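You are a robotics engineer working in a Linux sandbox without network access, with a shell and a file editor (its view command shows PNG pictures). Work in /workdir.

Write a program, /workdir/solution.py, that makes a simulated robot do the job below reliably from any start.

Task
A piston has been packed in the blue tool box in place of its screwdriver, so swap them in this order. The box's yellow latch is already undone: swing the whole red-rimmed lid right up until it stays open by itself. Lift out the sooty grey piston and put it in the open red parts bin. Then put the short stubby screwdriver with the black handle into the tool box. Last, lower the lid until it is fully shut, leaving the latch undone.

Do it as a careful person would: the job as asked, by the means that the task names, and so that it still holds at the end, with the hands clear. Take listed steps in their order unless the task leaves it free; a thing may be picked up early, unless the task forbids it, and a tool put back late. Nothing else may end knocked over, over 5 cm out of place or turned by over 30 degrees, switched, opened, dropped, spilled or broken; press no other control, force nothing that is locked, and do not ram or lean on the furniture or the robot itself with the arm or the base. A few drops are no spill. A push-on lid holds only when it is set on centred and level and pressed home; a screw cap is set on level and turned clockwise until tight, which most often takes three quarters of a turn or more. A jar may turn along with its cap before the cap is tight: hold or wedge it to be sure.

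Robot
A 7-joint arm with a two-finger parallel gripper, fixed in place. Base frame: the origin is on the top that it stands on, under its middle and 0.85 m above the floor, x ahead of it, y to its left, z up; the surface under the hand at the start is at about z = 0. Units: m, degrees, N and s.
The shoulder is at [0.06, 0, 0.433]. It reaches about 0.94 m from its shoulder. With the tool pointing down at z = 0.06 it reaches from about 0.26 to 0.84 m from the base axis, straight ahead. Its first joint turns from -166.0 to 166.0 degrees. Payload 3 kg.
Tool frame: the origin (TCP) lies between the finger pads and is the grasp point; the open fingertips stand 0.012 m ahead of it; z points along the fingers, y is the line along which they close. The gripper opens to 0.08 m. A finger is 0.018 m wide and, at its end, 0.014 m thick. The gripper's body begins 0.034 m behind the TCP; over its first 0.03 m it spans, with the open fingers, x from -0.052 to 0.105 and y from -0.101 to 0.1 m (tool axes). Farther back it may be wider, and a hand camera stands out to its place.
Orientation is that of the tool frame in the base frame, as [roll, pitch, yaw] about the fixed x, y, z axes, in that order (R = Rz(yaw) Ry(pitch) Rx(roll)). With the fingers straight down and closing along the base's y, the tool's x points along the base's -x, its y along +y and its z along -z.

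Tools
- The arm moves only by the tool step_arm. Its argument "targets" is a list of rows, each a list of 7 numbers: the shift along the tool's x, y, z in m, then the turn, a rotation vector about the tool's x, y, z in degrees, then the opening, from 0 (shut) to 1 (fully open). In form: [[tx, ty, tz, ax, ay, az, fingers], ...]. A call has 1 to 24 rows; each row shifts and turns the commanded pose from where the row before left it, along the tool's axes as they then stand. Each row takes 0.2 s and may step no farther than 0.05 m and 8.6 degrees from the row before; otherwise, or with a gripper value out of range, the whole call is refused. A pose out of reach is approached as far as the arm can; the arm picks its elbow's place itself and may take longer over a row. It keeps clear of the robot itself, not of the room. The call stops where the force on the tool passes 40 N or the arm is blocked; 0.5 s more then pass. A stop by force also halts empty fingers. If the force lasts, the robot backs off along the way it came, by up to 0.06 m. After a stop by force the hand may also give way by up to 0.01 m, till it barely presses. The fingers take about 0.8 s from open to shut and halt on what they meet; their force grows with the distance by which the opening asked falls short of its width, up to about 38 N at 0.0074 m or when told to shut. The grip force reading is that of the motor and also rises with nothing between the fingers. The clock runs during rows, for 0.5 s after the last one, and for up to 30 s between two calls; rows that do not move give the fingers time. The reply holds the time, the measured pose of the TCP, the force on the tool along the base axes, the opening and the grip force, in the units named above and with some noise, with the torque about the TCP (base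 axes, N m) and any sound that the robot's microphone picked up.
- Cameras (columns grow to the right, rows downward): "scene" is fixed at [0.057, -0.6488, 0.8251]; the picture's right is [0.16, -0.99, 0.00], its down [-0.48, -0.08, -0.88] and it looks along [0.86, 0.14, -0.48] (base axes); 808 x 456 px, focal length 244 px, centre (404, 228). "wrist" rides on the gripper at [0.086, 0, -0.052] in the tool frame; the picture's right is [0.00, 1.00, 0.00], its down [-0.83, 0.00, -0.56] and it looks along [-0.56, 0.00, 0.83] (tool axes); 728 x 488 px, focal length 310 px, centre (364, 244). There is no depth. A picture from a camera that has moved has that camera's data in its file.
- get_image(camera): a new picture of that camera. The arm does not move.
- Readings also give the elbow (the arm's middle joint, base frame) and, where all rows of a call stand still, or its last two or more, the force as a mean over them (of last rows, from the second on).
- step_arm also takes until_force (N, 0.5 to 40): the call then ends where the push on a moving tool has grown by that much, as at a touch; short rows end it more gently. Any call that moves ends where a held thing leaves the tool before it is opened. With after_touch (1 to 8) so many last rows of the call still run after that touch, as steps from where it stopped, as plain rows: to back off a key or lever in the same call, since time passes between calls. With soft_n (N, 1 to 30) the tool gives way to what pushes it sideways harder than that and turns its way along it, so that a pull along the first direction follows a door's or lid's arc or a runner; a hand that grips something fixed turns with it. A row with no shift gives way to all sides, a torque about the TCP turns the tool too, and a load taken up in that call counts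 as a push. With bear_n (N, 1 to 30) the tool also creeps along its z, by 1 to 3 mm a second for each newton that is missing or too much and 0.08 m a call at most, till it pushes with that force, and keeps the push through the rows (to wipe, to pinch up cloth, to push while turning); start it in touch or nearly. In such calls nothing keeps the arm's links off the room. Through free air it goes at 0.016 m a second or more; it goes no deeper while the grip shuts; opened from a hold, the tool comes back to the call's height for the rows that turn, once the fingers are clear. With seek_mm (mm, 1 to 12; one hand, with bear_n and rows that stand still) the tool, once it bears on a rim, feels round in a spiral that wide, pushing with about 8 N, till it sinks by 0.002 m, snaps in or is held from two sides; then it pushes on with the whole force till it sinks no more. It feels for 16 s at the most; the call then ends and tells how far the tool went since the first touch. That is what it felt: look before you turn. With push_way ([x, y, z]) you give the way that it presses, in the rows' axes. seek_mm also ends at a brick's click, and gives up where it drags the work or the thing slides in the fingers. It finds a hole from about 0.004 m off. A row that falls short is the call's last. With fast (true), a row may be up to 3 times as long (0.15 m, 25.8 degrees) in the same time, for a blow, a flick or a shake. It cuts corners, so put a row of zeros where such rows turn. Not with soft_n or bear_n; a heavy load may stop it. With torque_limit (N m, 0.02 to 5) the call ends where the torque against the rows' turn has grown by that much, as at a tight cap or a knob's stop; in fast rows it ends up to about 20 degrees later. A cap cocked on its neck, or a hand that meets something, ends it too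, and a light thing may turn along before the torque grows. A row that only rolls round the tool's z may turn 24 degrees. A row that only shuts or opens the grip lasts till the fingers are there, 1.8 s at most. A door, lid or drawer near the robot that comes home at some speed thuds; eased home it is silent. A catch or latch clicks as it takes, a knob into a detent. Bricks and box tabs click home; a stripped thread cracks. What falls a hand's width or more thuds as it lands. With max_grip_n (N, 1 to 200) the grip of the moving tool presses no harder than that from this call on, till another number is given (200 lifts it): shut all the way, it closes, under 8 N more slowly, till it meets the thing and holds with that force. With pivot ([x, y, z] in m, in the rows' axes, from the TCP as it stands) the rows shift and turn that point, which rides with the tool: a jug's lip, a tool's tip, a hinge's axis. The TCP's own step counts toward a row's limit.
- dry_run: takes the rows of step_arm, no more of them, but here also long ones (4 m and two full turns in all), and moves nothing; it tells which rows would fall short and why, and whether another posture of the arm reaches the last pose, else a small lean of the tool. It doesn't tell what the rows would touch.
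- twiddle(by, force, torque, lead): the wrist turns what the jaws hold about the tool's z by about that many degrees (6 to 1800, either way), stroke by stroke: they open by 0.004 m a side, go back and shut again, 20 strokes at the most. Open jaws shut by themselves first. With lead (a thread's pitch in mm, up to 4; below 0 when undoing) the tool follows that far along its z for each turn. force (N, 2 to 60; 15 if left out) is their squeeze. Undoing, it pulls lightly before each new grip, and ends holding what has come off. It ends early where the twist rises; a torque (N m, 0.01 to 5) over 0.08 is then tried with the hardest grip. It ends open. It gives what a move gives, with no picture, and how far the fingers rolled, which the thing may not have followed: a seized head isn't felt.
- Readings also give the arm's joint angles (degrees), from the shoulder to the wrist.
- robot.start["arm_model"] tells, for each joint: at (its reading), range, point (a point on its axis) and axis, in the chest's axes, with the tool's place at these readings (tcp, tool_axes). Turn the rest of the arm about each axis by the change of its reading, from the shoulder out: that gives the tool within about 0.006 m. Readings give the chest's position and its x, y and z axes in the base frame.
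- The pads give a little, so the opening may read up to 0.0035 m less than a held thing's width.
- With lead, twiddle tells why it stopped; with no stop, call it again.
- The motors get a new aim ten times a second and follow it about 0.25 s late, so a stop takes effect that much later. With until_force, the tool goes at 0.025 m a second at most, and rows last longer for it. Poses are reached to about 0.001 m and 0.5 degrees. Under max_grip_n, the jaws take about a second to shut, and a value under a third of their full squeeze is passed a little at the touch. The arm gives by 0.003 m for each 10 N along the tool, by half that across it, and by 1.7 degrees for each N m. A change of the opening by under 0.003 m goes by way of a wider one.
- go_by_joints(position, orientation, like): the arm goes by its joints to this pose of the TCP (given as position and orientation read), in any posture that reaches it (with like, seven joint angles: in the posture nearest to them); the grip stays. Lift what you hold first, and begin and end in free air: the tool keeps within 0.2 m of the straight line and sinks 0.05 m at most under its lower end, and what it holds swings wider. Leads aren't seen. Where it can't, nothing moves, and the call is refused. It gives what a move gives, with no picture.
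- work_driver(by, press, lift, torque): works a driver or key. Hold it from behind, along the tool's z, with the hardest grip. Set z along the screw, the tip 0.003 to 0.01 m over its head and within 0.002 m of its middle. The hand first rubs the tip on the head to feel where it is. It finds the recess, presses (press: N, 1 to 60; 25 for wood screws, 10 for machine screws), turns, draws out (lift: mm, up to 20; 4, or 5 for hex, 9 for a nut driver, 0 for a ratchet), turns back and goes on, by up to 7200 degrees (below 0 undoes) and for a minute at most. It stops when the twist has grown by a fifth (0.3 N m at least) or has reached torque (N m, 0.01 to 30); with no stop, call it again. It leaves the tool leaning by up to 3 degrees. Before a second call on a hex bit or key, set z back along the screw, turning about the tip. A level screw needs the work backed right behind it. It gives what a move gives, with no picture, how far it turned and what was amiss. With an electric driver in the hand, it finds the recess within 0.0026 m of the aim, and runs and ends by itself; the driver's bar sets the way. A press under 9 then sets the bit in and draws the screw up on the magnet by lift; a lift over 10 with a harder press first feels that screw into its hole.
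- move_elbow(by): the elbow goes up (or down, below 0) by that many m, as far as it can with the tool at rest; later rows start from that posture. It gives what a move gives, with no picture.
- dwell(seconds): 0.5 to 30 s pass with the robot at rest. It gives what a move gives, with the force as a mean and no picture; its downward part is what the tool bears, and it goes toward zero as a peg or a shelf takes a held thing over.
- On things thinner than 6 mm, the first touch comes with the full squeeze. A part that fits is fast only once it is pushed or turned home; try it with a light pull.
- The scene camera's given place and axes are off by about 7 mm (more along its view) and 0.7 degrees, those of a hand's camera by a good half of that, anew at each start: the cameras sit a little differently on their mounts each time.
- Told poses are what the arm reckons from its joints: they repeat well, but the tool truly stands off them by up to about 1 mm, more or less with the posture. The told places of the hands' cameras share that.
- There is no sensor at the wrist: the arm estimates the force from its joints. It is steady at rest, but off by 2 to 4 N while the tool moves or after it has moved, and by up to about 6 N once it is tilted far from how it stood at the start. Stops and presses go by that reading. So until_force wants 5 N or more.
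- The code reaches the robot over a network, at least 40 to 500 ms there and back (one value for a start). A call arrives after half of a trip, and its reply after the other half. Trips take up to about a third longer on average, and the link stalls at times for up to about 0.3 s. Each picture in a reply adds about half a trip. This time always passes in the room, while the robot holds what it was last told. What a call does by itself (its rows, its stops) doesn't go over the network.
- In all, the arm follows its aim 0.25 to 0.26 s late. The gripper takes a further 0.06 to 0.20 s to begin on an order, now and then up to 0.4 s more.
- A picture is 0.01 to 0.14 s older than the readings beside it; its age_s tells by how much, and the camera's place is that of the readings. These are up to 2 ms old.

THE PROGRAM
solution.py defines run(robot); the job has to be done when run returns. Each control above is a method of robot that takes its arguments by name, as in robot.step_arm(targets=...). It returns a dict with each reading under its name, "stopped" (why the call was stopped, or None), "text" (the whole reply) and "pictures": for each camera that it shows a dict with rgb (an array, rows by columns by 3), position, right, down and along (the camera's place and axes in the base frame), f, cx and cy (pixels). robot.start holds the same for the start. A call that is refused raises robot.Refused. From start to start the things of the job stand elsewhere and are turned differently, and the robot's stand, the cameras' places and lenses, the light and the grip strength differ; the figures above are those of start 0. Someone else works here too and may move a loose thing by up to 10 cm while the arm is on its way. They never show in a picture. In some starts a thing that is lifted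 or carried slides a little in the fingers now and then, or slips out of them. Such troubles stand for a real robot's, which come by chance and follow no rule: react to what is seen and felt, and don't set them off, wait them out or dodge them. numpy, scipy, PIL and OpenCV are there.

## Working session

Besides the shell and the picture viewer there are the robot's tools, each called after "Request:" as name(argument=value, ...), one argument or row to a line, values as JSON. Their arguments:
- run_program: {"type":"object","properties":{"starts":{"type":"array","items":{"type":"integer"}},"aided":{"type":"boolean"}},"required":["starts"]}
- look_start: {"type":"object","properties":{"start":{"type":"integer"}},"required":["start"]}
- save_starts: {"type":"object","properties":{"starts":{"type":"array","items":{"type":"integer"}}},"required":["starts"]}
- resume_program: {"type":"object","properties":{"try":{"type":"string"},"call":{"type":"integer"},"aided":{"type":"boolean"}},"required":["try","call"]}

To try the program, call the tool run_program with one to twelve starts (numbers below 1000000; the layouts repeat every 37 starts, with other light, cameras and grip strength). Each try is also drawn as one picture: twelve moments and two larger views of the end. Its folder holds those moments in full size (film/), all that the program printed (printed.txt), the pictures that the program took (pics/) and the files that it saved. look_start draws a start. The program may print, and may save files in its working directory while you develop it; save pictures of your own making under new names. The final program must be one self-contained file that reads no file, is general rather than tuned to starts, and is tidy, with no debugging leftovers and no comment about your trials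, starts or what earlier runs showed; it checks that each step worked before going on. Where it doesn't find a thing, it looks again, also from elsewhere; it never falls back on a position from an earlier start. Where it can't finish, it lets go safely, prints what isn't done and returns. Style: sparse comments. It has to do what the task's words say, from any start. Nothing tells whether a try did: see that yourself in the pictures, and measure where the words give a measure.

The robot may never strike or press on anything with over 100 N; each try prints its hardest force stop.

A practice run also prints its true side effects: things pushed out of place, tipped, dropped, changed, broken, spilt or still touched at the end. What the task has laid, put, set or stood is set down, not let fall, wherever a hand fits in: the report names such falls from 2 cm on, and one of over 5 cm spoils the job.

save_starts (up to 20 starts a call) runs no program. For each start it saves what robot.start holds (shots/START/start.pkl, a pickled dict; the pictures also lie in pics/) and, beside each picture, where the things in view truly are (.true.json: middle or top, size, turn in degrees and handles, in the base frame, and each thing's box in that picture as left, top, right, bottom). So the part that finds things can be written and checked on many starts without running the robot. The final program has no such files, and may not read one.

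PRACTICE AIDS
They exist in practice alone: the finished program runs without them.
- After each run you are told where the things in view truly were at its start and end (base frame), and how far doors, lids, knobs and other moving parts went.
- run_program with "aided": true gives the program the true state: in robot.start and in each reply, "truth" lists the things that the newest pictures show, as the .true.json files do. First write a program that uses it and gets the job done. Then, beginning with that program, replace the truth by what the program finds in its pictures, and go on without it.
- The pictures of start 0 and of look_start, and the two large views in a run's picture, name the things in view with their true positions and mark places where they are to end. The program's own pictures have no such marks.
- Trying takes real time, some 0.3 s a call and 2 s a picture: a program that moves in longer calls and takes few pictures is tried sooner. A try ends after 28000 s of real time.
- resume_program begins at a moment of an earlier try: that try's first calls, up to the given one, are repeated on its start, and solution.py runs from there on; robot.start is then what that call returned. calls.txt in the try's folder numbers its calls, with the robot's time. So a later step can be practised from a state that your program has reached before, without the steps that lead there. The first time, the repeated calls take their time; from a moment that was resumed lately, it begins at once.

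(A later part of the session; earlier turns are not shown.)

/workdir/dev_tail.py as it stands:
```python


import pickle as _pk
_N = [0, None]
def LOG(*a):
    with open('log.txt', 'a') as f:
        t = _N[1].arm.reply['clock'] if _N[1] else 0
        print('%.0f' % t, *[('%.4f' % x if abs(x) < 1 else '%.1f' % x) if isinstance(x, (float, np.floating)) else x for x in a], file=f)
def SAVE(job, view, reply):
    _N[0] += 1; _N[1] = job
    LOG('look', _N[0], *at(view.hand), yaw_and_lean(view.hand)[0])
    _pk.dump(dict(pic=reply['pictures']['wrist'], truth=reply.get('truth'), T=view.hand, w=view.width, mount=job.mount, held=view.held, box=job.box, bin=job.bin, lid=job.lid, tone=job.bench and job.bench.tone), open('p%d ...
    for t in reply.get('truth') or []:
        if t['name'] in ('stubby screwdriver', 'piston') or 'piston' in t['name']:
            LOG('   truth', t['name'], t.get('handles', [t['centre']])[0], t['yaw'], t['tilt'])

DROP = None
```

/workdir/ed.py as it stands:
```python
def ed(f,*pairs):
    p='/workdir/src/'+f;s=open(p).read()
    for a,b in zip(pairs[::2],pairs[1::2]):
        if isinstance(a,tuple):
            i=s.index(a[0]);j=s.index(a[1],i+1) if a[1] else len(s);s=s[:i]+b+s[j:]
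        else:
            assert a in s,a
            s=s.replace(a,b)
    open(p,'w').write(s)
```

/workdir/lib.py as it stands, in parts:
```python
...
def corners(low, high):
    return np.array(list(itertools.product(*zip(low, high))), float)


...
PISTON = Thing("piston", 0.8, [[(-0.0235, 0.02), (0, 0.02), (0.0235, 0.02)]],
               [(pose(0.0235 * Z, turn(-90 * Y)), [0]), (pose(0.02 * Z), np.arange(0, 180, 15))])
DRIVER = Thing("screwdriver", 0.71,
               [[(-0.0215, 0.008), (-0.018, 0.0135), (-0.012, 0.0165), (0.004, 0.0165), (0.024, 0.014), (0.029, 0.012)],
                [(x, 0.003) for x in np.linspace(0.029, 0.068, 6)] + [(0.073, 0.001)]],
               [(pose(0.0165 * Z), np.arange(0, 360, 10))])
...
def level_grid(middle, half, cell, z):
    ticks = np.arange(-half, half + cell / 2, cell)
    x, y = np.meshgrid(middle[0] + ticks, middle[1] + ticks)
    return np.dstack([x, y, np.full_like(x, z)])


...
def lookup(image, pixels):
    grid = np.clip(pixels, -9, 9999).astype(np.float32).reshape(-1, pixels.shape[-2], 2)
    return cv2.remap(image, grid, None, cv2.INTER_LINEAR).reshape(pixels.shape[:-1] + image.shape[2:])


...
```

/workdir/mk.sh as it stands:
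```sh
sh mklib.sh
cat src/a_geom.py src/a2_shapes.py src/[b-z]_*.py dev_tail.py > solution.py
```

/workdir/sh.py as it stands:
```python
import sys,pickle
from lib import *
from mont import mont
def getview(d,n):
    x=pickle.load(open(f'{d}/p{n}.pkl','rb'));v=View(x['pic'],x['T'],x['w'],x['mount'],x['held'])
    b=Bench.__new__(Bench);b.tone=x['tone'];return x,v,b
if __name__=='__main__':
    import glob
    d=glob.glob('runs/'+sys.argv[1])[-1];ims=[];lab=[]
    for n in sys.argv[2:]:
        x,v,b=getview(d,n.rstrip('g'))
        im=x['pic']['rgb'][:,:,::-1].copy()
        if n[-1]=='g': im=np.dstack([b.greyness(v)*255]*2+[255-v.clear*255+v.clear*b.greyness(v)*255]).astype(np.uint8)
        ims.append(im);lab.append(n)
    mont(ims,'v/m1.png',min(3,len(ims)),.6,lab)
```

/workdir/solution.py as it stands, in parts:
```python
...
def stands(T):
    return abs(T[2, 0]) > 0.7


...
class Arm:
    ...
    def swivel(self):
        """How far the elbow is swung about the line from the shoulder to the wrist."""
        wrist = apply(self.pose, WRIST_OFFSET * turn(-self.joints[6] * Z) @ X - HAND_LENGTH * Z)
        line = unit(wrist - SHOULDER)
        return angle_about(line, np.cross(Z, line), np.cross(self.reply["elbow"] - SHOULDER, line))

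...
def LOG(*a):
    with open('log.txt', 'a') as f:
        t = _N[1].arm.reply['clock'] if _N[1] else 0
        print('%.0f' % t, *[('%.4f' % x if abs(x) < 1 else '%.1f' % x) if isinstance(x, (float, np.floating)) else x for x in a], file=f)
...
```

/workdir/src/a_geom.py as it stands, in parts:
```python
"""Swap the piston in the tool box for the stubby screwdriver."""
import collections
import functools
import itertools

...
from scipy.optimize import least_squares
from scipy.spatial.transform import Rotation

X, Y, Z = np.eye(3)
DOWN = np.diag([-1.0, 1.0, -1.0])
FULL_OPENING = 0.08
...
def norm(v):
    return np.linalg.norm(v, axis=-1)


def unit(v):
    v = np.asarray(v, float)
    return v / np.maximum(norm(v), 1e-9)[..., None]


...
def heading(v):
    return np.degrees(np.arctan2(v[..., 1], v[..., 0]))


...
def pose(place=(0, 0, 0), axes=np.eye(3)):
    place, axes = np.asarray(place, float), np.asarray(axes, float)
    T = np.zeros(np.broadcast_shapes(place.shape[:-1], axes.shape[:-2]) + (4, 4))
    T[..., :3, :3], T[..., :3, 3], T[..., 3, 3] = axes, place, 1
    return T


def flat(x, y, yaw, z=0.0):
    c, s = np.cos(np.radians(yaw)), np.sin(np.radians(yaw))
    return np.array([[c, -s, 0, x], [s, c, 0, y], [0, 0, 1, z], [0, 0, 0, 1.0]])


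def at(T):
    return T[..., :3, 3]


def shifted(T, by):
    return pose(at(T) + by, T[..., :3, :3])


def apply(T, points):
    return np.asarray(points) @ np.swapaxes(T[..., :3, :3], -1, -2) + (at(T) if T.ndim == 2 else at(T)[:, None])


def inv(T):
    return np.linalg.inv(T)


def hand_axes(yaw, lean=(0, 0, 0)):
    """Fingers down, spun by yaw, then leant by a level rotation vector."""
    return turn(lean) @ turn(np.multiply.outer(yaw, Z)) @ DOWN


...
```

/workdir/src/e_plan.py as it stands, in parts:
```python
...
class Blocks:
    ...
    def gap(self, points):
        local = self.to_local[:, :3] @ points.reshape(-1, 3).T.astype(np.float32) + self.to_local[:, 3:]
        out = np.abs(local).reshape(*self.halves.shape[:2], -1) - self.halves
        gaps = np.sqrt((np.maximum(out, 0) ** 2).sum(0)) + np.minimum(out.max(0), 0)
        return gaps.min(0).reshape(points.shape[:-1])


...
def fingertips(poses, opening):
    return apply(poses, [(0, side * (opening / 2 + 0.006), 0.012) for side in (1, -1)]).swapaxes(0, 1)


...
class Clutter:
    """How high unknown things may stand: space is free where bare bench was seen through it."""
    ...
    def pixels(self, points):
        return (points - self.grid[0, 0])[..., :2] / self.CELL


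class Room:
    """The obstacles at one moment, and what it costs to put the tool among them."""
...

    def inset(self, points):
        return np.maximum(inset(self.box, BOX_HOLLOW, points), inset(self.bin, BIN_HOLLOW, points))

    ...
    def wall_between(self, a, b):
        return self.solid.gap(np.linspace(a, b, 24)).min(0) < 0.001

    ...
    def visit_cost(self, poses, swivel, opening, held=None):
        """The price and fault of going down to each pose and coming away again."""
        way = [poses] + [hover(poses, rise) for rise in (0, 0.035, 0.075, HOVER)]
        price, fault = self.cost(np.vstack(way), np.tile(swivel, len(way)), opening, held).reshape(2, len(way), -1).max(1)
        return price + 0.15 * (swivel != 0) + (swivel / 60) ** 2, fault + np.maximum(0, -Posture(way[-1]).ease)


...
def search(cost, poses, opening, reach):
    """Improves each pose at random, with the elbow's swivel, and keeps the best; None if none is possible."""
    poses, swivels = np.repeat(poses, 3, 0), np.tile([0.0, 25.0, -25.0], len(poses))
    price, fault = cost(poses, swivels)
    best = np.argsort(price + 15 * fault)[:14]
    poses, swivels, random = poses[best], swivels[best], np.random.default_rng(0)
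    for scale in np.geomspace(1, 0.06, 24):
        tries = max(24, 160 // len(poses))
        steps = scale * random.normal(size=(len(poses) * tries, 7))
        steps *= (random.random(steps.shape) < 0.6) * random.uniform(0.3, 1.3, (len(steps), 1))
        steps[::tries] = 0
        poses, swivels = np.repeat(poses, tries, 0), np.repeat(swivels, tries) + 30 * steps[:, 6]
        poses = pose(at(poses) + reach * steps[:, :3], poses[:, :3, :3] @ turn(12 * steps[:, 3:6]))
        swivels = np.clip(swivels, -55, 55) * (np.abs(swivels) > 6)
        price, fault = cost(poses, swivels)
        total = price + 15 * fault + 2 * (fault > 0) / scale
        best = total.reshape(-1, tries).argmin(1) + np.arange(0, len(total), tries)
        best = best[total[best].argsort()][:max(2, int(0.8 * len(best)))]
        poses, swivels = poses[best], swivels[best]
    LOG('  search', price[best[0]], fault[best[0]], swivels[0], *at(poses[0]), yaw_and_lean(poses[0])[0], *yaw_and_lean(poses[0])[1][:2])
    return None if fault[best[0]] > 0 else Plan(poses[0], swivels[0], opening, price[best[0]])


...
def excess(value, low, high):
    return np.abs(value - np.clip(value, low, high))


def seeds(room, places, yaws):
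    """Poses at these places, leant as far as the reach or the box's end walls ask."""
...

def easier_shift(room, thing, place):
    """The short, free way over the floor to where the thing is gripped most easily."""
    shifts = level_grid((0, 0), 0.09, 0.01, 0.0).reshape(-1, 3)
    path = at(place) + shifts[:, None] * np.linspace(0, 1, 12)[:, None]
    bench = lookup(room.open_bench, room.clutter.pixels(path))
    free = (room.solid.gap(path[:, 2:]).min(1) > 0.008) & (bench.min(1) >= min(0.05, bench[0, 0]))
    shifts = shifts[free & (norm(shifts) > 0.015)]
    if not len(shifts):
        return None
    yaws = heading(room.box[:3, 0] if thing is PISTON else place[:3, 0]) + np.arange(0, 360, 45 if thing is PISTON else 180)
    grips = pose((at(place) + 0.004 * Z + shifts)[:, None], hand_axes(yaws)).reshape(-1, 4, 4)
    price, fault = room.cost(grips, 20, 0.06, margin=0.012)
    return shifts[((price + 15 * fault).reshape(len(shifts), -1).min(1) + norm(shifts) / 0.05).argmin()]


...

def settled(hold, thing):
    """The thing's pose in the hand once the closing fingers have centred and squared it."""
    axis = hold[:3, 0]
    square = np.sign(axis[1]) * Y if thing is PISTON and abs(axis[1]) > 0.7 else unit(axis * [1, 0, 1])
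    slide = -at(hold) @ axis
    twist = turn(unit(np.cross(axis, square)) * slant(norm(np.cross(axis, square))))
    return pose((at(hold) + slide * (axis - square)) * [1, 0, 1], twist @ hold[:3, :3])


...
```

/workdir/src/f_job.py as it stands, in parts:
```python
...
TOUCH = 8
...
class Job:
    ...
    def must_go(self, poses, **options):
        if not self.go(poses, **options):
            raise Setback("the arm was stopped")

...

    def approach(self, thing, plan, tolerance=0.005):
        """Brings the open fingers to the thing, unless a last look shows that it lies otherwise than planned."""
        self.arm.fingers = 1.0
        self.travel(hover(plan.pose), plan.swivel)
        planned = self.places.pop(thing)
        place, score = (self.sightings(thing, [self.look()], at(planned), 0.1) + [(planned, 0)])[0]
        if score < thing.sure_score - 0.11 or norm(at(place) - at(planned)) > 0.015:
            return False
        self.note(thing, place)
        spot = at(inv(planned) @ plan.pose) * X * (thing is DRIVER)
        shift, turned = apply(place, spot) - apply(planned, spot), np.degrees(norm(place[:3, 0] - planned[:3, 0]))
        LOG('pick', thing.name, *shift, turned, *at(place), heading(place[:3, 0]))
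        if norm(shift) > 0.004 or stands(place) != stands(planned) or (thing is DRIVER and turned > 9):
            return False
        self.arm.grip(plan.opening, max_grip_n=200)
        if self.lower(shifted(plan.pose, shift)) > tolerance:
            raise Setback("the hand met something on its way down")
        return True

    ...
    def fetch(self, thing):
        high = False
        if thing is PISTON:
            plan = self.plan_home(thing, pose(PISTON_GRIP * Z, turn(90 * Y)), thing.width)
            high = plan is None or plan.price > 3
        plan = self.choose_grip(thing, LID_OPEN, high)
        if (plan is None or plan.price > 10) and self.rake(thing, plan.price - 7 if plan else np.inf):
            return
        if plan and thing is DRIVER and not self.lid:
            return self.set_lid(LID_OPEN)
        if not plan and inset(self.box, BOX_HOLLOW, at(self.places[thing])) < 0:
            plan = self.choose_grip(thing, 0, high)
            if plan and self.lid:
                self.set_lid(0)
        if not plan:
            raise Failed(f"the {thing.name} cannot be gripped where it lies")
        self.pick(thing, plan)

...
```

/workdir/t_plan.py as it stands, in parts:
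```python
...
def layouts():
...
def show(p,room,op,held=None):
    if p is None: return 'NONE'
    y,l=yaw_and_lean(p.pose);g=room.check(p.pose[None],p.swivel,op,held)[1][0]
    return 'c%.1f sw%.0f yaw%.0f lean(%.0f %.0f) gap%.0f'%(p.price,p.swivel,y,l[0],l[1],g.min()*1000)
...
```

```bash
cd /workdir && awk '/def rake/,/def fetch/' runs/019_start27/solution.py; cat t_rake.py; grep -n "RAKE" -B8 -A8 runs/022_start88/log.txt | head -60 | cut -c1-200; grep -n RAKE -B6 -A10 runs/013_start14/log.txt | cut -c1-200; grep -l RAKE runs/*/log.txt
```

```text
    def rake(self, thing, last_resort):
        """Draws an ill-placed thing along with a fingertip behind it or, as a last resort, on top of it."""
        place, room = self.places[thing], self.room(without=thing)
        shift = easier_shift(room, thing, place)
        way = unit(shift)
        plan = plan_rake(self.room(), thing, place, way)
        if not plan or plan.price > 3:
            plan = last_resort and plan_rake(room, thing, place, way)
        if not plan:
            return False
        LOG('RAKE', plan.price, *shift[:2])
        if self.approach(thing, plan, 0.02):
            del self.places[thing]
            if not self.arm.reply["stopped"]:
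                self.go([shifted(self.arm.aim, -0.002 * Z)], step=0.001, until_force=TOUCH)
            stroke = shifted(self.arm.aim, np.outer(np.arange(0, norm(shift) + 0.012, 0.004), way))
            fault = room.cost(stroke, plan.swivel, FULL_OPENING)[1]
            self.go(stroke[np.maximum.accumulate(fault) < fault[0] + 0.5][-1:], step=0.004, until_force=2 * TOUCH)
            self.must_go([shifted(self.arm.aim, 0.04 * Z - 0.003 * way)], step=0.005)
        return True

    def fetch(self, thing):
from t_plan import *
L=layouts()
for s in map(int,sys.argv[1:]):
    B,N,S=L[s];cl=Clutter(at(B));cl.heights[:]=0;room=Room(B,100,B@flat(.17,.27,0) if N is None else N,cl,{DRIVER:S});out=unit((at(S)-SHOULDER)*[1,1,0]);t=time.time()
    p=plan_rake(Room(B,100,room.bin,cl,{}),S,out);print(s,show(p,room,.08),p and (apply(inv(flat(*at(S)[:2], heading(out))) @ p.pose, [(0, 0.046, 0.012), (0, -0.046, 0.012)]).ravel()*1000).round(),round(time.time()-t,1))
    print('    ',*[show(plan_grip(room,DRIVER,S,sp,o),room,o)+' |' for sp,o in(((-.01,0,.02),.06),((.041,.046,.066),.024))])
148-246    truth stubby screwdriver [0.883, 0.013, 0.016] -83.0 0
149-246   grey piston 0.8136 0.2653 0.0240 27.6 0.81 | 0.8176 0.2664 0.0275 27.3 0.72 | 0.6230 0.1602 0.0200 120.9 0.46 |
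150-246   grey screwdriver 0.8183 0.2653 0.0205 -150.2 0.73 | 0.6566 0.0588 0.0205 104.8 0.45 | 0.8655 0.3943 0.0165 115.8 0.00 |
151-246   search 15.6 0.0005 22.6 0.8810 0.0141 0.0233 -113.8 20.0 -20.0
152-246   search 17.1 0.2260 27.1 0.8792 0.0130 0.0229 -116.0 24.8 -20.8
153-246   search 9.1 0.4299 21.1 0.8916 -0.0346 0.0229 -83.8 2.8 -25.2
154-246   search 7.3 0.7767 42.9 0.8939 -0.0168 0.0353 167.2 -4.2 -30.1
155-246   search 3.2 0.0000 0.0000 0.8953 -0.0180 0.0557 -156.6 -15.2 -37.2
156:246 RAKE 3.2 -0.0600 -0.0500
157-246   way 2.6 0.3100
158-279 elbow 0.0000 3.1
159-279 look 21 0.8849 -0.0135 0.1894 -156.5
160-279    truth stubby screwdriver [0.883, 0.013, 0.016] -83.0 0
161-279   grey screwdriver 0.8829 0.0110 0.0165 -82.4 0.77 | 0.8847 -0.0128 0.0165 -80.7 0.35 |
162-279   grey piston 0.8828 0.0094 0.0235 24.0 0.63 | 0.8821 0.0049 0.0200 73.2 0.57 |
163-279 pick screwdriver 0.0006 -0.0004 0.0000 1.2 0.8829 0.0110 0.0165 -82.4
164-288 STOP clock: 288.4
--
183-300    truth stubby screwdriver [0.899, 0.007, 0.016] -82.0 0
184-300   grey screwdriver 0.8991 0.0052 0.0165 -83.0 0.79 | 0.6073 -0.1509 0.0165 169.0 0.44 | 0.6217 -0.1515 0.0165 12.0 0.44 |
185-300   grey piston 0.8990 0.0036 0.0235 10.2 0.65 | 0.9034 0.0002 0.0200 101.7 0.61 | 0.5947 -0.1547 0.0200 2.4 0.45 |
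186-300   search 22.3 1.8 23.5 0.8927 0.0081 0.0275 -112.6 18.0 -25.4
187-300   search 26.2 1.7 37.2 0.8928 0.0052 0.0213 -129.0 31.9 -33.7
188-300   search 10.0 2.1 18.6 0.9006 -0.0393 0.0248 -82.8 3.9 -31.3
189-300   search 9.4 1.8 42.4 0.8932 -0.0240 0.0314 146.5 -8.4 -28.9
190-300   search 3.4 0.0000 24.7 0.8887 -0.0329 0.0348 163.1 -7.0 -28.9
191:300 RAKE 3.4 -0.0700 -0.0400
192-300   way 2.5 0.3100
193-324 elbow 24.7 -1.3
194-326 elbow 24.7 9.9
195-327 elbow 24.7 23.6
196-327 look 23 0.8797 -0.0305 0.1700 163.3
197-327    truth stubby screwdriver [0.899, 0.007, 0.016] -82.0 0
198-327   grey screwdriver 0.8991 0.0068 0.0165 -82.4 0.82 | 0.9018 -0.0142 0.0165 -81.9 0.39 |
199-327   grey piston 0.9032 -0.0007 0.0235 -15.3 0.63 | 0.8986 -0.0001 0.0200 76.5 0.59 |
--
220-353    truth stubby screwdriver [0.893, 0.006, 0.016] -82.0 22
221-353   grey screwdriver 0.8921 0.0050 0.0165 -79.1 0.78 | 0.8946 -0.0175 0.0165 -75.6 0.36 | 0.8086 0.2739 0.0205 36.7 0.00 |
222-353   grey piston 0.8916 0.0020 0.0235 -4.2 0.63 | 0.8890 -0.0010 0.0200 92.1 0.60 | 0.6486 0.1502 0.0235 9.3 0.48 |
223-353   search 20.3 1.3 25.9 0.8901 0.0078 0.0274 -109.5 16.9 -23.6
224-353   search 24.2 1.4 35.9 0.8883 0.0070 0.0228 -123.0 28.9 -28.0
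225-353   search 9.0 1.5 17.6 0.9000 -0.0394 0.0248 -79.3 5.7 -30.8
226-353   search 6.0 0.8065 33.5 0.8976 -0.0246 0.0358 -19.5 -8.6 -30.1
227-353   search 3.4 0.0000 17.3 0.8854 -0.0350 0.0306 164.8 2.2 -21.7
228:353 RAKE 3.4 -0.0700 -0.0400
229-353   way 2.4 0.3100
230-373 elbow 17.3 17.8
231-373 look 25 0.8787 -0.0359 0.1675 164.9
232-373    truth stubby screwdriver [0.893, 0.006, 0.016] -82.0 22
233-373   grey screwdriver 0.8927 0.0060 0.0165 -78.5 0.81 | 0.8957 -0.0119 0.0165 -77.1 0.41 |
234-373   grey piston 0.8942 -0.0029 0.0235 -9.3 0.65 | 0.8914 -0.0042 0.0200 74.7 0.60 |
235-373 pick screwdriver 0.0010 0.0011 0.0000 0.6000 0.8927 0.0060 0.0165 -78.5
236-383 STOP clock: 382.9
--
256-399    truth stubby screwdriver [0.893, 0.005, 0.016] -81.0 22
257-399   grey screwdriver 0.8933 0.0007 0.0165 -79.1 0.78 | 0.8958 -0.0184 0.0165 -77.1 0.37 | 1.0 -0.1642 0.0165 52.1 0.33 |
258-399   grey piston 0.8912 0.0001 0.0235 1.8 0.64 | 0.8897 -0.0026 0.0200 95.7 0.60 | 0.6487 0.1498 0.0235 3.6 0.47 |
259-399   search 21.8 1.4 24.3 0.8919 0.0054 0.0282 -109.0 17.2 -24.6
260-399   search 25.1 1.5 36.8 0.8894 0.0026 0.0228 -123.9 30.0 -29.5
261-399   search 9.2 1.6 17.4 0.9003 -0.0430 0.0249 -83.2 3.7 -31.3
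72-113    truth stubby screwdriver [0.883, 0.013, 0.016] -83.0 0
73-113   grey piston 0.8156 0.2598 0.0275 -0.3000 0.89 | 0.8140 0.2601 0.0240 120.6 0.69 | 0.5913 0.0923 0.0200 18.3 0.42 |
74-113   search 15.7 0.0000 21.5 0.8822 0.0063 0.0229 -118.3 17.1 -20.3
75-113   search 16.3 0.0000 29.2 0.8818 0.0120 0.0229 -118.6 25.6 -22.4
76-113   search 8.0 0.6129 21.0 0.8867 -0.0376 0.0218 89.2 -0.3137 -22.1
77-113   search 0.5660 0.0000 17.7 0.8750 0.0270 0.0244 62.7 28.8 -21.8
78:113 RAKE 0.5660 -0.0454 0.0452 0.0101 0.0340 -0.0004 0.0194
79-113   way 2.3 0.3100
80-131 elbow 33.0 17.7 19.0
81-131 look 13 0.8679 0.0190 0.1584 62.8
82-131    truth stubby screwdriver [0.883, 0.013, 0.016] -83.0 0
83-131   grey screwdriver 0.8845 0.0124 0.0165 -90.1 0.87 |
84-131 pick screwdriver -0.0009 0.0021 0.0000 1.6 0.8845 0.0124 0.0165 -90.1
85-140 lowered -0.0003 0.0006 0.0004 -0.1000 0.2000 -0.2000
86-148   way 2.0 0.3100
87-151 elbow 22.0 0.0000 0.0000
88-156 elbow -25.0 -12.5 -11.0
runs/013_start14/log.txt
runs/013_start30/log.txt
runs/015_start30/log.txt
runs/016_start30/log.txt
runs/019_start27/log.txt
runs/020_start32/log.txt
runs/021_start32/log.txt
runs/022_start88/log.txt
```

```bash
cd /workdir && sed -n 160,260p runs/022_start88/log.txt | grep -v "^chest\|^elbow:\|^joint\|grey\|grip_\|torque" | cut -c1-220; echo ------; grep -n "RAKE\|truth stubby\|lowered\|search" runs/016_start30/log.txt | cut -c1-160 | sed -n 1,70p
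```

```text
279    truth stubby screwdriver [0.883, 0.013, 0.016] -83.0 0
279 pick screwdriver 0.0006 -0.0004 0.0000 1.2 0.8829 0.0110 0.0165 -82.4
288 STOP clock: 288.4
position: [0.8906, -0.015, 0.0641]
orientation: [149.6, -27.0, 31.1]
wrist_force: [-0.4, -0.4, 2.5]
stopped in row 7: the force on the tool changed by as much as was asked; the commanded pose now lies on the row's line, as far along as the tool got 0.0013 -0.0004 -0.0104
288 lowered -0.0053 0.0034 0.0084 -0.4000 -0.4000 2.5
293   way 4.8 0.3100
299 elbow 0.0000 11.2
300 elbow 0.0000 0.8538
300 look 22 0.8218 0.0016 0.3101 -171.2
300    truth sooty piston [0.812, 0.266, 0.024] 117.0 90
300    truth stubby screwdriver [0.899, 0.007, 0.016] -82.0 0
300   search 22.3 1.8 23.5 0.8927 0.0081 0.0275 -112.6 18.0 -25.4
300   search 26.2 1.7 37.2 0.8928 0.0052 0.0213 -129.0 31.9 -33.7
300   search 10.0 2.1 18.6 0.9006 -0.0393 0.0248 -82.8 3.9 -31.3
300   search 9.4 1.8 42.4 0.8932 -0.0240 0.0314 146.5 -8.4 -28.9
300   search 3.4 0.0000 24.7 0.8887 -0.0329 0.0348 163.1 -7.0 -28.9
300 RAKE 3.4 -0.0700 -0.0400
300   way 2.5 0.3100
324 elbow 24.7 -1.3
326 elbow 24.7 9.9
327 elbow 24.7 23.6
327 look 23 0.8797 -0.0305 0.1700 163.3
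327    truth stubby screwdriver [0.899, 0.007, 0.016] -82.0 0
327 pick screwdriver 0.0004 0.0017 0.0000 0.6000 0.8991 0.0068 0.0165 -82.4
336 STOP clock: 336.4
position: [0.8867, -0.0286, 0.0464]
orientation: [-177.2, -29.6, -17.4]
wrist_force: [2.0, -0.1, 1.5]
stopped in row 7: the force on the tool changed by as much as was asked; the commanded pose now lies on the row's line, as far along as the tool got 0.0031 -0.0022 -0.0116
336 lowered -0.0024 0.0026 0.0116 2.0 -0.1000 1.5
344   way 6.3 0.3100
349 elbow 0.0000 8.0
350 elbow 0.0000 0.9517
353 look 24 0.8395 0.0250 0.3101 163.5
353    truth sooty piston [0.812, 0.266, 0.024] 117.0 90
353    truth stubby screwdriver [0.893, 0.006, 0.016] -82.0 22
353   search 20.3 1.3 25.9 0.8901 0.0078 0.0274 -109.5 16.9 -23.6
353   search 24.2 1.4 35.9 0.8883 0.0070 0.0228 -123.0 28.9 -28.0
353   search 9.0 1.5 17.6 0.9000 -0.0394 0.0248 -79.3 5.7 -30.8
353   search 6.0 0.8065 33.5 0.8976 -0.0246 0.0358 -19.5 -8.6 -30.1
353   search 3.4 0.0000 17.3 0.8854 -0.0350 0.0306 164.8 2.2 -21.7
353 RAKE 3.4 -0.0700 -0.0400
353   way 2.4 0.3100
373 elbow 17.3 17.8
373 look 25 0.8787 -0.0359 0.1675 164.9
373    truth stubby screwdriver [0.893, 0.006, 0.016] -82.0 22
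373 pick screwdriver 0.0010 0.0011 0.0000 0.6000 0.8927 0.0060 0.0165 -78.5
383 STOP clock: 382.9
position: [0.8829, -0.0335, 0.0408]
orientation: [-171.6, -20.2, -16.7]
wrist_force: [1.3, 0.9, 3.2]
stopped in row 8: the force on the tool changed by as much as was asked; the commanded pose now lies on the row's line, as far along as the tool got 0.0003 -0.0009 -0.0107
383 lowered -0.0034 0.0004 0.0102 1.3 0.9000 3.2
390   way 2.1 0.3100
393 elbow 0.0000 7.7
395 elbow 0.0000 1.8
399 elbow 0.0000 0.8926
399 look 26 0.8329 0.0219 0.3105 164.9
399    truth sooty piston [0.812, 0.266, 0.024] 117.0 90
399    truth stubby screwdriver [0.893, 0.005, 0.016] -81.0 22
399   search 21.8 1.4 24.3 0.8919 0.0054 0.0282 -109.0 17.2 -24.6
399   search 25.1 1.5 36.8 0.8894 0.0026 0.0228 -123.9 30.0 -29.5
------
4:5    truth stubby screwdriver [0.586, -0.687, 0.016] 23.0 0
7:9    truth stubby screwdriver [0.586, -0.687, 0.016] 23.0 0
10:15    truth stubby screwdriver [0.586, -0.687, 0.016] 23.0 0
12:18    truth stubby screwdriver [0.586, -0.687, 0.016] 23.0 0
19:31    truth stubby screwdriver [0.586, -0.687, 0.016] 23.0 0
23:34    truth stubby screwdriver [0.586, -0.687, 0.016] 23.0 0
31:55    truth stubby screwdriver [0.586, -0.687, 0.016] 23.0 0
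34:55   search 26.4 3.9 27.0 0.5743 -0.6814 0.0245 -6.7 -16.2 -36.3
35:55   search 26.1 3.8 35.2 0.5736 -0.6742 0.0229 -7.6 -12.7 -36.4
36:55   search 19.8 8.7 29.5 0.6274 -0.6631 0.0245 6.6 -17.6 -38.3
37:55   search 21.1 6.0 -40.0 0.5776 -0.6826 0.0218 -8.3 -11.6 -30.0
38:55   search 20.9 5.9 -49.9 0.5765 -0.6794 0.0204 -7.8 -9.1 -32.3
39:55   search 14.4 9.8 0.0000 0.6256 -0.6687 0.0246 -147.6 -24.6 -17.0
42:77    truth stubby screwdriver [0.586, -0.687, 0.016] 23.0 0
50:103    truth stubby screwdriver [0.586, -0.687, 0.016] 23.0 0
57:106    truth stubby screwdriver [0.586, -0.687, 0.016] 23.0 0
59:106   search 1.0 0.0000 -14.2 0.7395 -0.3708 0.0422 -142.0 12.3 -12.3
60:106   search 0.7919 0.0000 0.0000 0.6809 -0.3997 0.0424 31.0 -7.0 16.3
61:106   search 0.1799 0.0000 10.2 0.3807 -0.3948 0.0365 38.4 -0.3448 -0.1673
69:141 lowered -0.0002 -0.0003 0.0002 -0.7000 0.5000 1.0
71:146   search 0.9810 0.0000 -9.0 0.7386 -0.3716 0.0427 -156.4 8.4 -14.8
77:166    truth stubby screwdriver [0.586, -0.687, 0.016] 23.0 0
79:176 lowered -0.0003 -0.0010 0.0000 0.6000 -0.5000 -0.9000
84:186    truth stubby screwdriver [0.586, -0.687, 0.016] 23.0 0
86:186   search 28.3 3.8 28.1 0.5731 -0.6814 0.0247 -6.7 -16.7 -36.5
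87:186   search 28.9 3.6 35.7 0.5726 -0.6718 0.0231 -7.6 -12.9 -36.5
88:186   search 20.1 8.6 29.3 0.6270 -0.6626 0.0247 7.4 -17.3 -38.5
89:186   search 24.9 0.1848 -0.0000 0.5391 -0.6915 0.0327 -93.6 -23.5 -15.2
90:186   search 13.9 0.0000 0.0000 0.5503 -0.6826 0.0327 -104.9 -29.0 -8.5
91:186 RAKE 13.9 -0.0700 0.0700
95:211    truth stubby screwdriver [0.586, -0.687, 0.016] 23.0 0
99:211   search 29.2 5.1 35.4 0.5750 -0.6828 0.0258 -2.3 -15.5 -37.8
100:211   search 28.4 5.2 35.0 0.5754 -0.6758 0.0252 -1.7 -11.7 -38.2
101:211   search 20.7 7.8 30.1 0.6259 -0.6591 0.0247 8.3 -16.8 -38.9
102:211   search 21.5 0.0000 0.0000 0.5515 -0.6833 0.0365 -92.8 -28.1 -10.3
103:211   search 13.3 0.0000 0.0000 0.5478 -0.6843 0.0317 -101.0 -28.5 -9.2
104:211 RAKE 13.3 -0.0700 0.0700
107:230    truth stubby screwdriver [0.586, -0.687, 0.016] 23.0 0
124:242 lowered 0.0003 -0.0018 0.0042 1.2 1.4 1.7
131:268    truth stubby screwdriver [0.586, -0.687, 0.016] 23.0 0
134:268   search 29.3 3.5 34.7 0.5738 -0.6821 0.0211 172.4 -13.6 -45.8
135:268   search 28.9 3.6 35.7 0.5729 -0.6719 0.0231 -7.6 -12.9 -36.5
136:268   search 20.1 8.7 29.3 0.6273 -0.6627 0.0247 7.4 -17.3 -38.5
137:268   search 33.3 0.0000 27.3 0.5424 -0.6798 0.0383 92.9 -24.8 -10.8
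138:268   search 14.5 0.0000 0.0000 0.5475 -0.6856 0.0315 -98.4 -28.1 -10.7
139:268 RAKE 14.5 -0.0700 0.0700
145:299    truth stubby screwdriver [0.586, -0.687, 0.016] 23.0 0
149:299   search 28.3 5.0 37.2 0.5765 -0.6817 0.0261 -0.6207 -15.0 -38.4
150:299   search 27.6 5.2 34.8 0.5747 -0.6765 0.0242 -3.6 -11.6 -37.6
151:299   search 20.2 7.8 31.5 0.6257 -0.6591 0.0247 8.7 -16.5 -38.9
152:299   search 28.9 0.1029 13.0 0.5382 -0.6877 0.0334 95.4 -19.5 -18.0
153:299   search 13.1 0.0000 0.0000 0.5482 -0.6855 0.0317 80.4 -28.1 -10.7
154:299 RAKE 13.1 -0.0700 0.0700
159:322    truth stubby screwdriver [0.586, -0.687, 0.016] 23.0 0
163:322   search 27.0 3.8 31.5 0.5726 -0.6822 0.0240 -6.9 -15.6 -36.3
164:322   search 29.1 3.3 37.0 0.5713 -0.6770 0.0205 172.1 -11.9 -46.5
165:322   search 20.1 8.6 29.6 0.6269 -0.6634 0.0246 6.6 -17.7 -38.6
166:322   search 31.2 0.0000 -11.5 0.5376 -0.6826 0.0327 -90.8 -17.4 -16.7
167:322   search 13.8 0.0000 0.0000 0.5493 -0.6822 0.0315 -103.9 -28.8 -8.2
168:322 RAKE 13.8 -0.0700 0.0700
174:349    truth stubby screwdriver [0.586, -0.687, 0.016] 23.0 0
178:349   search 29.3 5.0 33.6 0.5770 -0.6817 0.0274 0.3388 -16.2 -38.9
179:349   search 27.7 5.2 34.1 0.5754 -0.6760 0.0242 -3.9 -11.9 -37.6
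180:349   search 20.0 7.8 29.9 0.6257 -0.6593 0.0247 9.2 -16.5 -38.4
181:349   search 23.3 0.1393 0.0000 0.5419 -0.6795 0.0331 71.1 -20.4 -10.5
182:349   search 13.9 0.0000 0.0000 0.5486 -0.6831 0.0354 -102.0 -30.5 -5.8
183:349 RAKE 13.9 -0.0700 0.0700
187:369    truth stubby screwdriver [0.586, -0.687, 0.016] 23.0 0
191:380 lowered 0.0006 -0.0006 0.0024 1.0 0.0000 3.9
199:407    truth stubby screwdriver [0.571, -0.667, 0.017] 43.0 78
```

```bash
cd /workdir && cp -r src src_bak1 && cat > /tmp/e.py <<'EOF'
from ed import ed
ed('e_plan.py', ('def easier_shift(', 'def settled('), '''def easier_shifts(room, thing, place):
    """Short, free ways over the floor to where the thing is gripped more easily, the best first."""
    shifts = level_grid((0, 0), 0.09, 0.01, 0.0).reshape(-1, 3)
    path = at(place) + shifts[:, None] * np.linspace(0, 1, 12)[:, None]
    bench = lookup(room.open_bench, room.clutter.pixels(path))
    free = (room.solid.gap(path[:, 2:]).min(1) > 0.008) & (bench.min(1) >= min(0.05, bench[0, 0]))
    yaws = heading(room.box[:3, 0] if thing is PISTON else place[:3, 0]) + np.arange(0, 360, 45 if thing is PISTON else 180)
    grips = pose((at(place) + 0.004 * Z + shifts)[:, None], hand_axes(yaws)).reshape(-1, 4, 4)
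    price, fault = room.cost(grips, 20, 0.06, margin=0.012)
    price = (price + 15 * fault).reshape(len(shifts), -1).min(1) + norm(shifts) / 0.05
    price[~free | (norm(shifts) < 0.015)] = np.inf
    limit = price.min() + 2
    while price.min() < limit:
        shift = shifts[price.argmin()]
        price[unit(shifts) @ unit(shift) > 0.85] = np.inf
        yield shift


def plan_rake(room, thing, place, shift):
    """A pose with one open fingertip behind the thing, or else just over it, to draw it along."""
    way, body = unit(shift), thing.parts[0] @ place[:3, :3].T
    back, top = (-body @ way).max() + 0.012, body[:, 2].max()
    ends = [corners((-0.009, side * 0.04, 0.012), (0.009, side * 0.054, 0.012)) for side in (1, -1)]

    def cost(poses, swivel):
        tips = np.array([apply(poses, end) for end in ends]) - at(place)
        lowest = (tips * softmax(-tips[..., 2:] / 0.003, axis=2)).sum(2)
        tip = lowest[norm(lowest + back * way).argmin(0), np.arange(len(poses))]
        behind, aside = -tip @ way, tip @ np.cross(Z, way)
        price, fault = room.visit_cost(poses, swivel, FULL_OPENING)
        price += ((behind - back) / 0.008) ** 2 + (tip[:, 2] / 0.01) ** 2 + (aside / 0.004) ** 2
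        fault += (excess(behind, -0.002, 1) + excess(tip[:, 2], -1, top + 0.009) + excess(aside, -0.012, 0.012)) / 0.003
        fault += room.without_things().cost(shifted(poses, 0.02 * way - 0.003 * Z), swivel, FULL_OPENING)[1]
        return price, fault + 9 * room.wall_between(at(place), at(place) + tip)

    starts = seeds(room, [at(place) - back * way / 2 + top * Z], heading(room.box[:3, 0]) + np.arange(0, 360, 15))
    return search(cost, np.vstack([starts @ pose((0, side, -0.012)) for side in (-0.046, 0.046)]), FULL_OPENING, 0.007)


''',
"    return None if fault[best[0]] > 0 else", "    return None if fault[best[0]] > 0.05 else",
"    def inset(self, points):\n", '''    def without_things(self):
        room = copy.copy(self)
        room.loose = self.loose[-1:]
        return room

    def inset(self, points):
''')
ed('a_geom.py', "import collections\n", "import collections\nimport copy\n", "from scipy.spatial.transform import Rotation\n", "from scipy.spatial.transform import Rotation\nfrom scipy.special import softmax\n")
EOF
PYTHONPATH=. python /tmp/e.py && sh mk.sh && cat > t_rake.py <<'EOF'
from t_plan import *
L=layouts()
def go(room,thing,S):
    t=time.time()
    for sh in easier_shifts(room.without_things(),thing,S):
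        p=plan_rake(room,thing,S,sh)
        o=''
        if p:
            F=inv(flat(*at(S)[:2],heading(-sh)))@p.pose
            tips=fingertips(F[None],.08)[:,0];o=(tips[norm(tips).argmin()]*1000).round()
        print('   ',sh[:2].round(2),show(p,room,.08),o,round(time.time()-t,1))
for s in map(int,sys.argv[1:]):
    B,N,S=L[s];cl=Clutter(at(B));cl.heights[:]=0;N=B@flat(.17,.27,0) if N is None else N
    print(s);go(Room(B,100,N,cl,{DRIVER:S}),DRIVER,S)
    if s==14:
        S=shifted(S,.016*X);print('far');go(Room(B,100,N,cl,{DRIVER:S}),DRIVER,S)
for x,y in((.088,0),(-.088,.03),(.075,-.02)):
    P=B@flat(x,y,0,.004)@PISTON.rests[0][0];print('piston',x,y);go(Room(B,100,N,cl,{PISTON:P}),PISTON,P)
EOF
python t_rake.py 14 30
```

```text
14
    [-0.06 -0.05] c2.0 sw22 yaw-5 lean(-16 -34) gap6 [32. -7. 33.] 3.2
far
    [-0.07 -0.05] c3.8 sw9 yaw-8 lean(-25 -38) gap6 [27. -6. 38.] 2.9
30
    [-0.07  0.07] c12.7 sw0 yaw69 lean(-31 -7) gap8 [19. -6. 45.] 2.9
piston 0.088 0
    [-0.06  0.06] c15.9 sw-0 yaw45 lean(14 -7) gap4 [13.  6. 58.] 4.2
piston -0.088 0.03
    [ 0.04 -0.08] c15.6 sw0 yaw28 lean(42 -2) gap2 [14. -6. 52.] 4.3
piston 0.075 -0.02
    [-0.05  0.06] c10.6 sw0 yaw152 lean(-1 10) gap4 [20. -4. 56.] 3.9
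```

```bash
cd /workdir && grep -n "easier_shift\|plan_rake\|without" src/*.py && cat mkres.py && ls runs | tail -5
```

```text
src/d_find.py:232:def without_holes(grey, largest):
src/d_find.py:273:        greys = [without_holes(grey, (0.04 * view.focal / view.eye[2]) ** 2) for view, grey in zip(views, greys)]
src/e_plan.py:116:    def without_things(self):
src/e_plan.py:264:def easier_shifts(room, thing, place):
src/e_plan.py:282:def plan_rake(room, thing, place, shift):
src/e_plan.py:296:        fault += room.without_things().cost(shifted(poses, 0.02 * way - 0.003 * Z), swivel, FULL_OPENING)[1]
src/f_job.py:21:    def room(self, lid=None, without=None):
src/f_job.py:23:        places = {thing: T for thing, T in self.places.items() if thing is not without}
src/f_job.py:362:        place, room = self.places[thing], self.room(without=thing)
src/f_job.py:363:        shift = easier_shift(room, thing, place)
src/f_job.py:367:        plan = cheapest((plan_rake(r, thing, place, way, r is room) for r in (self.room(), room)), 3)
# usage: mkres.py RUN LOOKN : dev build that takes over the knowledge of an earlier try at that look
import sys,os,zlib,base64
os.system('sh mk.sh')
from sh import *
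d='runs/'+sys.argv[1];N=int(sys.argv[2]);xl,_,b=getview(d,N);C=Clutter(at(xl['box']));drv=[.8,0,0]
for n in range(1,N+1):
    x,v,_=getview(d,n);v.remount(xl['mount']);C.carve(v,b.bare(v))
    for t in x['truth']:
        if 'stubby' in t['name']: drv=t['centre']
open('solution.py','a').write(f'''
def _resume(self):
    import zlib,base64
    self.mount=np.array({xl['mount'].tolist()});self.box=np.array({xl['box'].tolist()});self.bin=np.array({xl['bin'].tolist()});self.lid={float(xl['lid'])}
    self.bench=Bench.__new__(Bench);self.bench.tone={[float(t) for t in b.tone]}
    self.clutter=Clutter(at(self.box));self.clutter.heights=np.frombuffer(zlib.decompress(base64.b64decode({base64.b64encode(zlib.compress(C.heights.tobytes()))})),np.float32).reshape({C.heights.shape}).copy()
    self.last_seen={{PISTON:at(self.box),DRIVER:np.array({drv})}};_N[1]=self
    self.set_lid(LID_OPEN)
Job.open_box=_resume
''')
021_start32
022_start76
022_start77
022_start88
022_start97
```

```bash
cd /workdir && cat > /tmp/e.py <<'EOF'
from ed import ed
ed('f_job.py', ('    def rake(self', '    def fetch('), '''    def feel_along(self, shift, step, force):
        """Moves the empty hand by the shift until it meets something, and no farther than there is room."""
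        way = shifted(self.arm.aim, np.outer(np.linspace(0, 1, 24), shift))
        fault = self.room().cost(way, self.arm.swivel(), FULL_OPENING)[1]
        self.go(way[np.maximum.accumulate(fault) < fault[0] + 0.7][-1:], step=step, until_force=force)

    def rake(self, thing, limit):
        """Draws an ill-placed thing along with a fingertip; False if that has too high a price."""
        place, room, best = self.places[thing], self.room(), None
        for shift in easier_shifts(room.without_things(), thing, place):
            plan = plan_rake(room, thing, place, shift)
            if plan and plan.price < limit:
                best, limit, stroke = plan, plan.price, shift + 0.012 * unit(shift)
        if best and self.approach(thing, best, leeway=2.5):
            LOG('RAKE', best.price, *stroke[:2])
            del self.places[thing]
            self.feel_along(-0.02 * Z, 0.002, TOUCH)
            self.feel_along(-0.001 * Z, 0.001, TOUCH)
            self.feel_along(stroke, 0.004, 2 * TOUCH)
            self.must_go([shifted(self.arm.aim, 0.04 * Z - 0.003 * unit(stroke))], step=0.005)
        return best is not None

''',
'''    def room(self, lid=None, without=None):
        parts_bin = pose(9 * X) if self.bin is None else self.bin
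        places = {thing: T for thing, T in self.places.items() if thing is not without}
        return Room(self.box, self.lid if lid is None else lid, parts_bin, self.clutter, places)
''','''    def room(self, lid=None):
        parts_bin = pose(9 * X) if self.bin is None else self.bin
        return Room(self.box, self.lid if lid is None else lid, parts_bin, self.clutter, self.places)
''',
"def approach(self, thing, plan, tolerance=0.005):", "def approach(self, thing, plan, leeway=1.0):",
"        if norm(shift) > 0.004 or stands(place) != stands(planned) or (thing is DRIVER and turned > 9):",
"        if norm(shift) > 0.004 * leeway or stands(place) != stands(planned) or (thing is DRIVER and turned > 9 * leeway):",
"shift)) > tolerance:", "shift)) > 0.005 * leeway:",
"self.rake(thing, plan.price - 7 if plan else np.inf)", "self.rake(thing, 2 * (plan.price - 8) if plan else np.inf)")
EOF
PYTHONPATH=. python /tmp/e.py && sh mk.sh && tail -3 solution.py && python -c "import solution"
```

```text
            LOG('   truth', t['name'], t.get('handles', [t['centre']])[0], t['yaw'], t['tilt'])

DROP = None
```

Request:
run_program(
  starts=[51,67],
  aided=true,
)

```text
start 51: the program ran to its end; ended at 279 s after 109 calls; force stops 0; side effects: none; picture: runs/023_start51/film.png
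truly, at the start (base frame, m): tool box lid middle [0.55, 0.004, 0.096], turned to -0.0 degrees (shut 0.0, open 100.0); stubby screwdriver middle [0.886, -0.013, 0.017], turned -83.0 degrees; clear organiser cover middle [0.551, 0.004, 0.118], turned to -0.0 degrees (shut 0.0, open 85.0); left red clip middle [0.574, -0.066, 0.104], turned to -0.0 degrees (shut 0.0, open 80.0); yellow latch middle [0.529, -0.093, 0.102], turned to 79.8 degrees (shut 0.0, open 80.0); degreaser bottle trigger middle [0.241, 0.29, 0.18], turned to -0.0 degrees (shut 0.0, open 20.0); new air filter middle [0.45, 0.15, 0.027], turned 4.0 degrees; right red clip middle [0.624, -0.066, 0.104], turned to -0.0 degrees (shut 0.0, open 80.0); blue tool box middle [0.55, 0.0, 0.044], turned 0.0 degrees; measuring jug middle [0.47, 0.3, 0.073], turned 20.0 degrees; new spark plug middle [0.28, 0.16, 0.044], turned 0.0 degrees; open grease tin middle [0.59, 0.16, 0.018], turned 0.0 degrees; degreaser bottle middle [0.27, 0.3, 0.112], turned 20.0 degrees; spark plug stand middle [0.28, 0.16, 0.011], turned 0.0 degrees
truly, at the end (base frame, m): tool box lid middle [0.552, 0.005, 0.096], turned to -0.0 degrees (shut 0.0, open 100.0); sooty piston middle [0.821, 0.266, 0.028], turned -163.0 degrees; clear organiser cover middle [0.554, 0.005, 0.118], turned to -0.0 degrees (shut 0.0, open 85.0); left red clip middle [0.576, -0.065, 0.104], turned to 0.0 degrees (shut 0.0, open 80.0); yellow latch middle [0.531, -0.092, 0.102], turned to 79.4 degrees (shut 0.0, open 80.0); right red clip middle [0.626, -0.065, 0.104], turned to 0.0 degrees (shut 0.0, open 80.0); blue tool box middle [0.552, 0.001, 0.044], turned 0.0 degrees; open grease tin middle [0.59, 0.16, 0.018], turned 0.0 degrees; new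 air filter middle [0.45, 0.15, 0.027], turned 4.0 degrees; measuring jug middle [0.47, 0.3, 0.073], turned 20.0 degrees; new spark plug middle [0.28, 0.16, 0.044], turned 0.0 degrees; parts bin middle [0.813, 0.223, 0.063], turned 116.0 degrees; spark plug stand middle [0.28, 0.16, 0.011], turned 0.0 degrees
truly, parts that move: tool box lid turns from 0 (shut) to 100 (open) degrees: -0 at the start, -0 to 100 on the way, -0 at the end; clear organiser cover turns from 0 (shut) to 85 (open) degrees: -0 at the start, -0 to 0.4 on the way, -0 at the end; left red clip turns from 0 (shut) to 80 (open) degrees: -0 at the start, -0 to -0 on the way, 0 at the end; yellow latch turns from 0 (shut) to 80 (open) degrees: 79.8 at the start, 79.3 to 80 on the way, 79.4 at the end; degreaser bottle trigger turns from 0 (shut) to 20 (open) degrees: -0 at the start, -0 to -0 on the way, -0 at the end; right red clip turns from 0 (shut) to 80 (open) degrees: -0 at the start, -0 to -0 on the way, 0 at the end; kitchen scale tare button slides from 0 (shut) to 2 (open) mm: -0 at the start, -0 to -0 on the way, -0 at the end

start 67: the program ran to its end; ended at 342 s after 125 calls; force stops 0; side effects: none; picture: runs/023_start67/film.png
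truly, at the start (base frame, m): tool box lid middle [0.392, -0.386, 0.096], turned to -0.0 degrees (shut 0.0, open 100.0); stubby screwdriver middle [0.61, -0.677, 0.017], turned 23.0 degrees; yellow latch middle [0.309, -0.44, 0.102], turned to 79.8 degrees (shut 0.0, open 80.0); left red clip middle [0.36, -0.452, 0.104], turned to -0.0 degrees (shut 0.0, open 80.0); right red clip middle [0.395, -0.488, 0.104], turned to -0.0 degrees (shut 0.0, open 80.0); clear organiser cover middle [0.393, -0.387, 0.118], turned to -0.0 degrees (shut 0.0, open 85.0)
truly, at the end (base frame, m): tool box lid middle [0.39, -0.383, 0.096], turned to -0.0 degrees (shut 0.0, open 100.0); clear organiser cover middle [0.391, -0.384, 0.118], turned to -0.0 degrees (shut 0.0, open 85.0); left red clip middle [0.358, -0.449, 0.104], turned to 0.0 degrees (shut 0.0, open 80.0); yellow latch middle [0.307, -0.436, 0.102], turned to 79.6 degrees (shut 0.0, open 80.0); right red clip middle [0.393, -0.484, 0.104], turned to 0.0 degrees (shut 0.0, open 80.0); blue tool box middle [0.387, -0.385, 0.044], turned -45.0 degrees; new air filter middle [0.424, -0.212, 0.027], turned -41.0 degrees; open grease tin middle [0.53, -0.304, 0.018], turned -45.0 degrees; measuring jug middle [0.545, -0.12, 0.073], turned -25.0 degrees; new spark plug middle [0.311, -0.085, 0.044], turned -45.0 degrees; spark plug stand middle [0.311, -0.085, 0.011], turned -45.0 degrees; parts bin middle [0.731, -0.421, 0.063], turned -149.0 degrees
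truly, parts that move: tool box lid turns from 0 (shut) to 100 (open) degrees: -0 at the start, -0 to 100 on the way, -0 at the end; yellow latch turns from 0 (shut) to 80 (open) degrees: 79.8 at the start, 79.1 to 80 on the way, 79.6 at the end; left red clip turns from 0 (shut) to 80 (open) degrees: -0 at the start, -0 to -0 on the way, 0 at the end; right red clip turns from 0 (shut) to 80 (open) degrees: -0 at the start, -0 to -0 on the way, 0 at the end; clear organiser cover turns from 0 (shut) to 85 (open) degrees: -0 at the start, -0 to 0.4 on the way, -0 at the end; degreaser bottle trigger turns from 0 (shut) to 20 (open) degrees: -0 at the start, -0 to -0 on the way, -0 at the end; kitchen scale tare button slides from 0 (shut) to 2 (open) mm: -0 at the start, -0 to -0 on the way, -0 at the end
```

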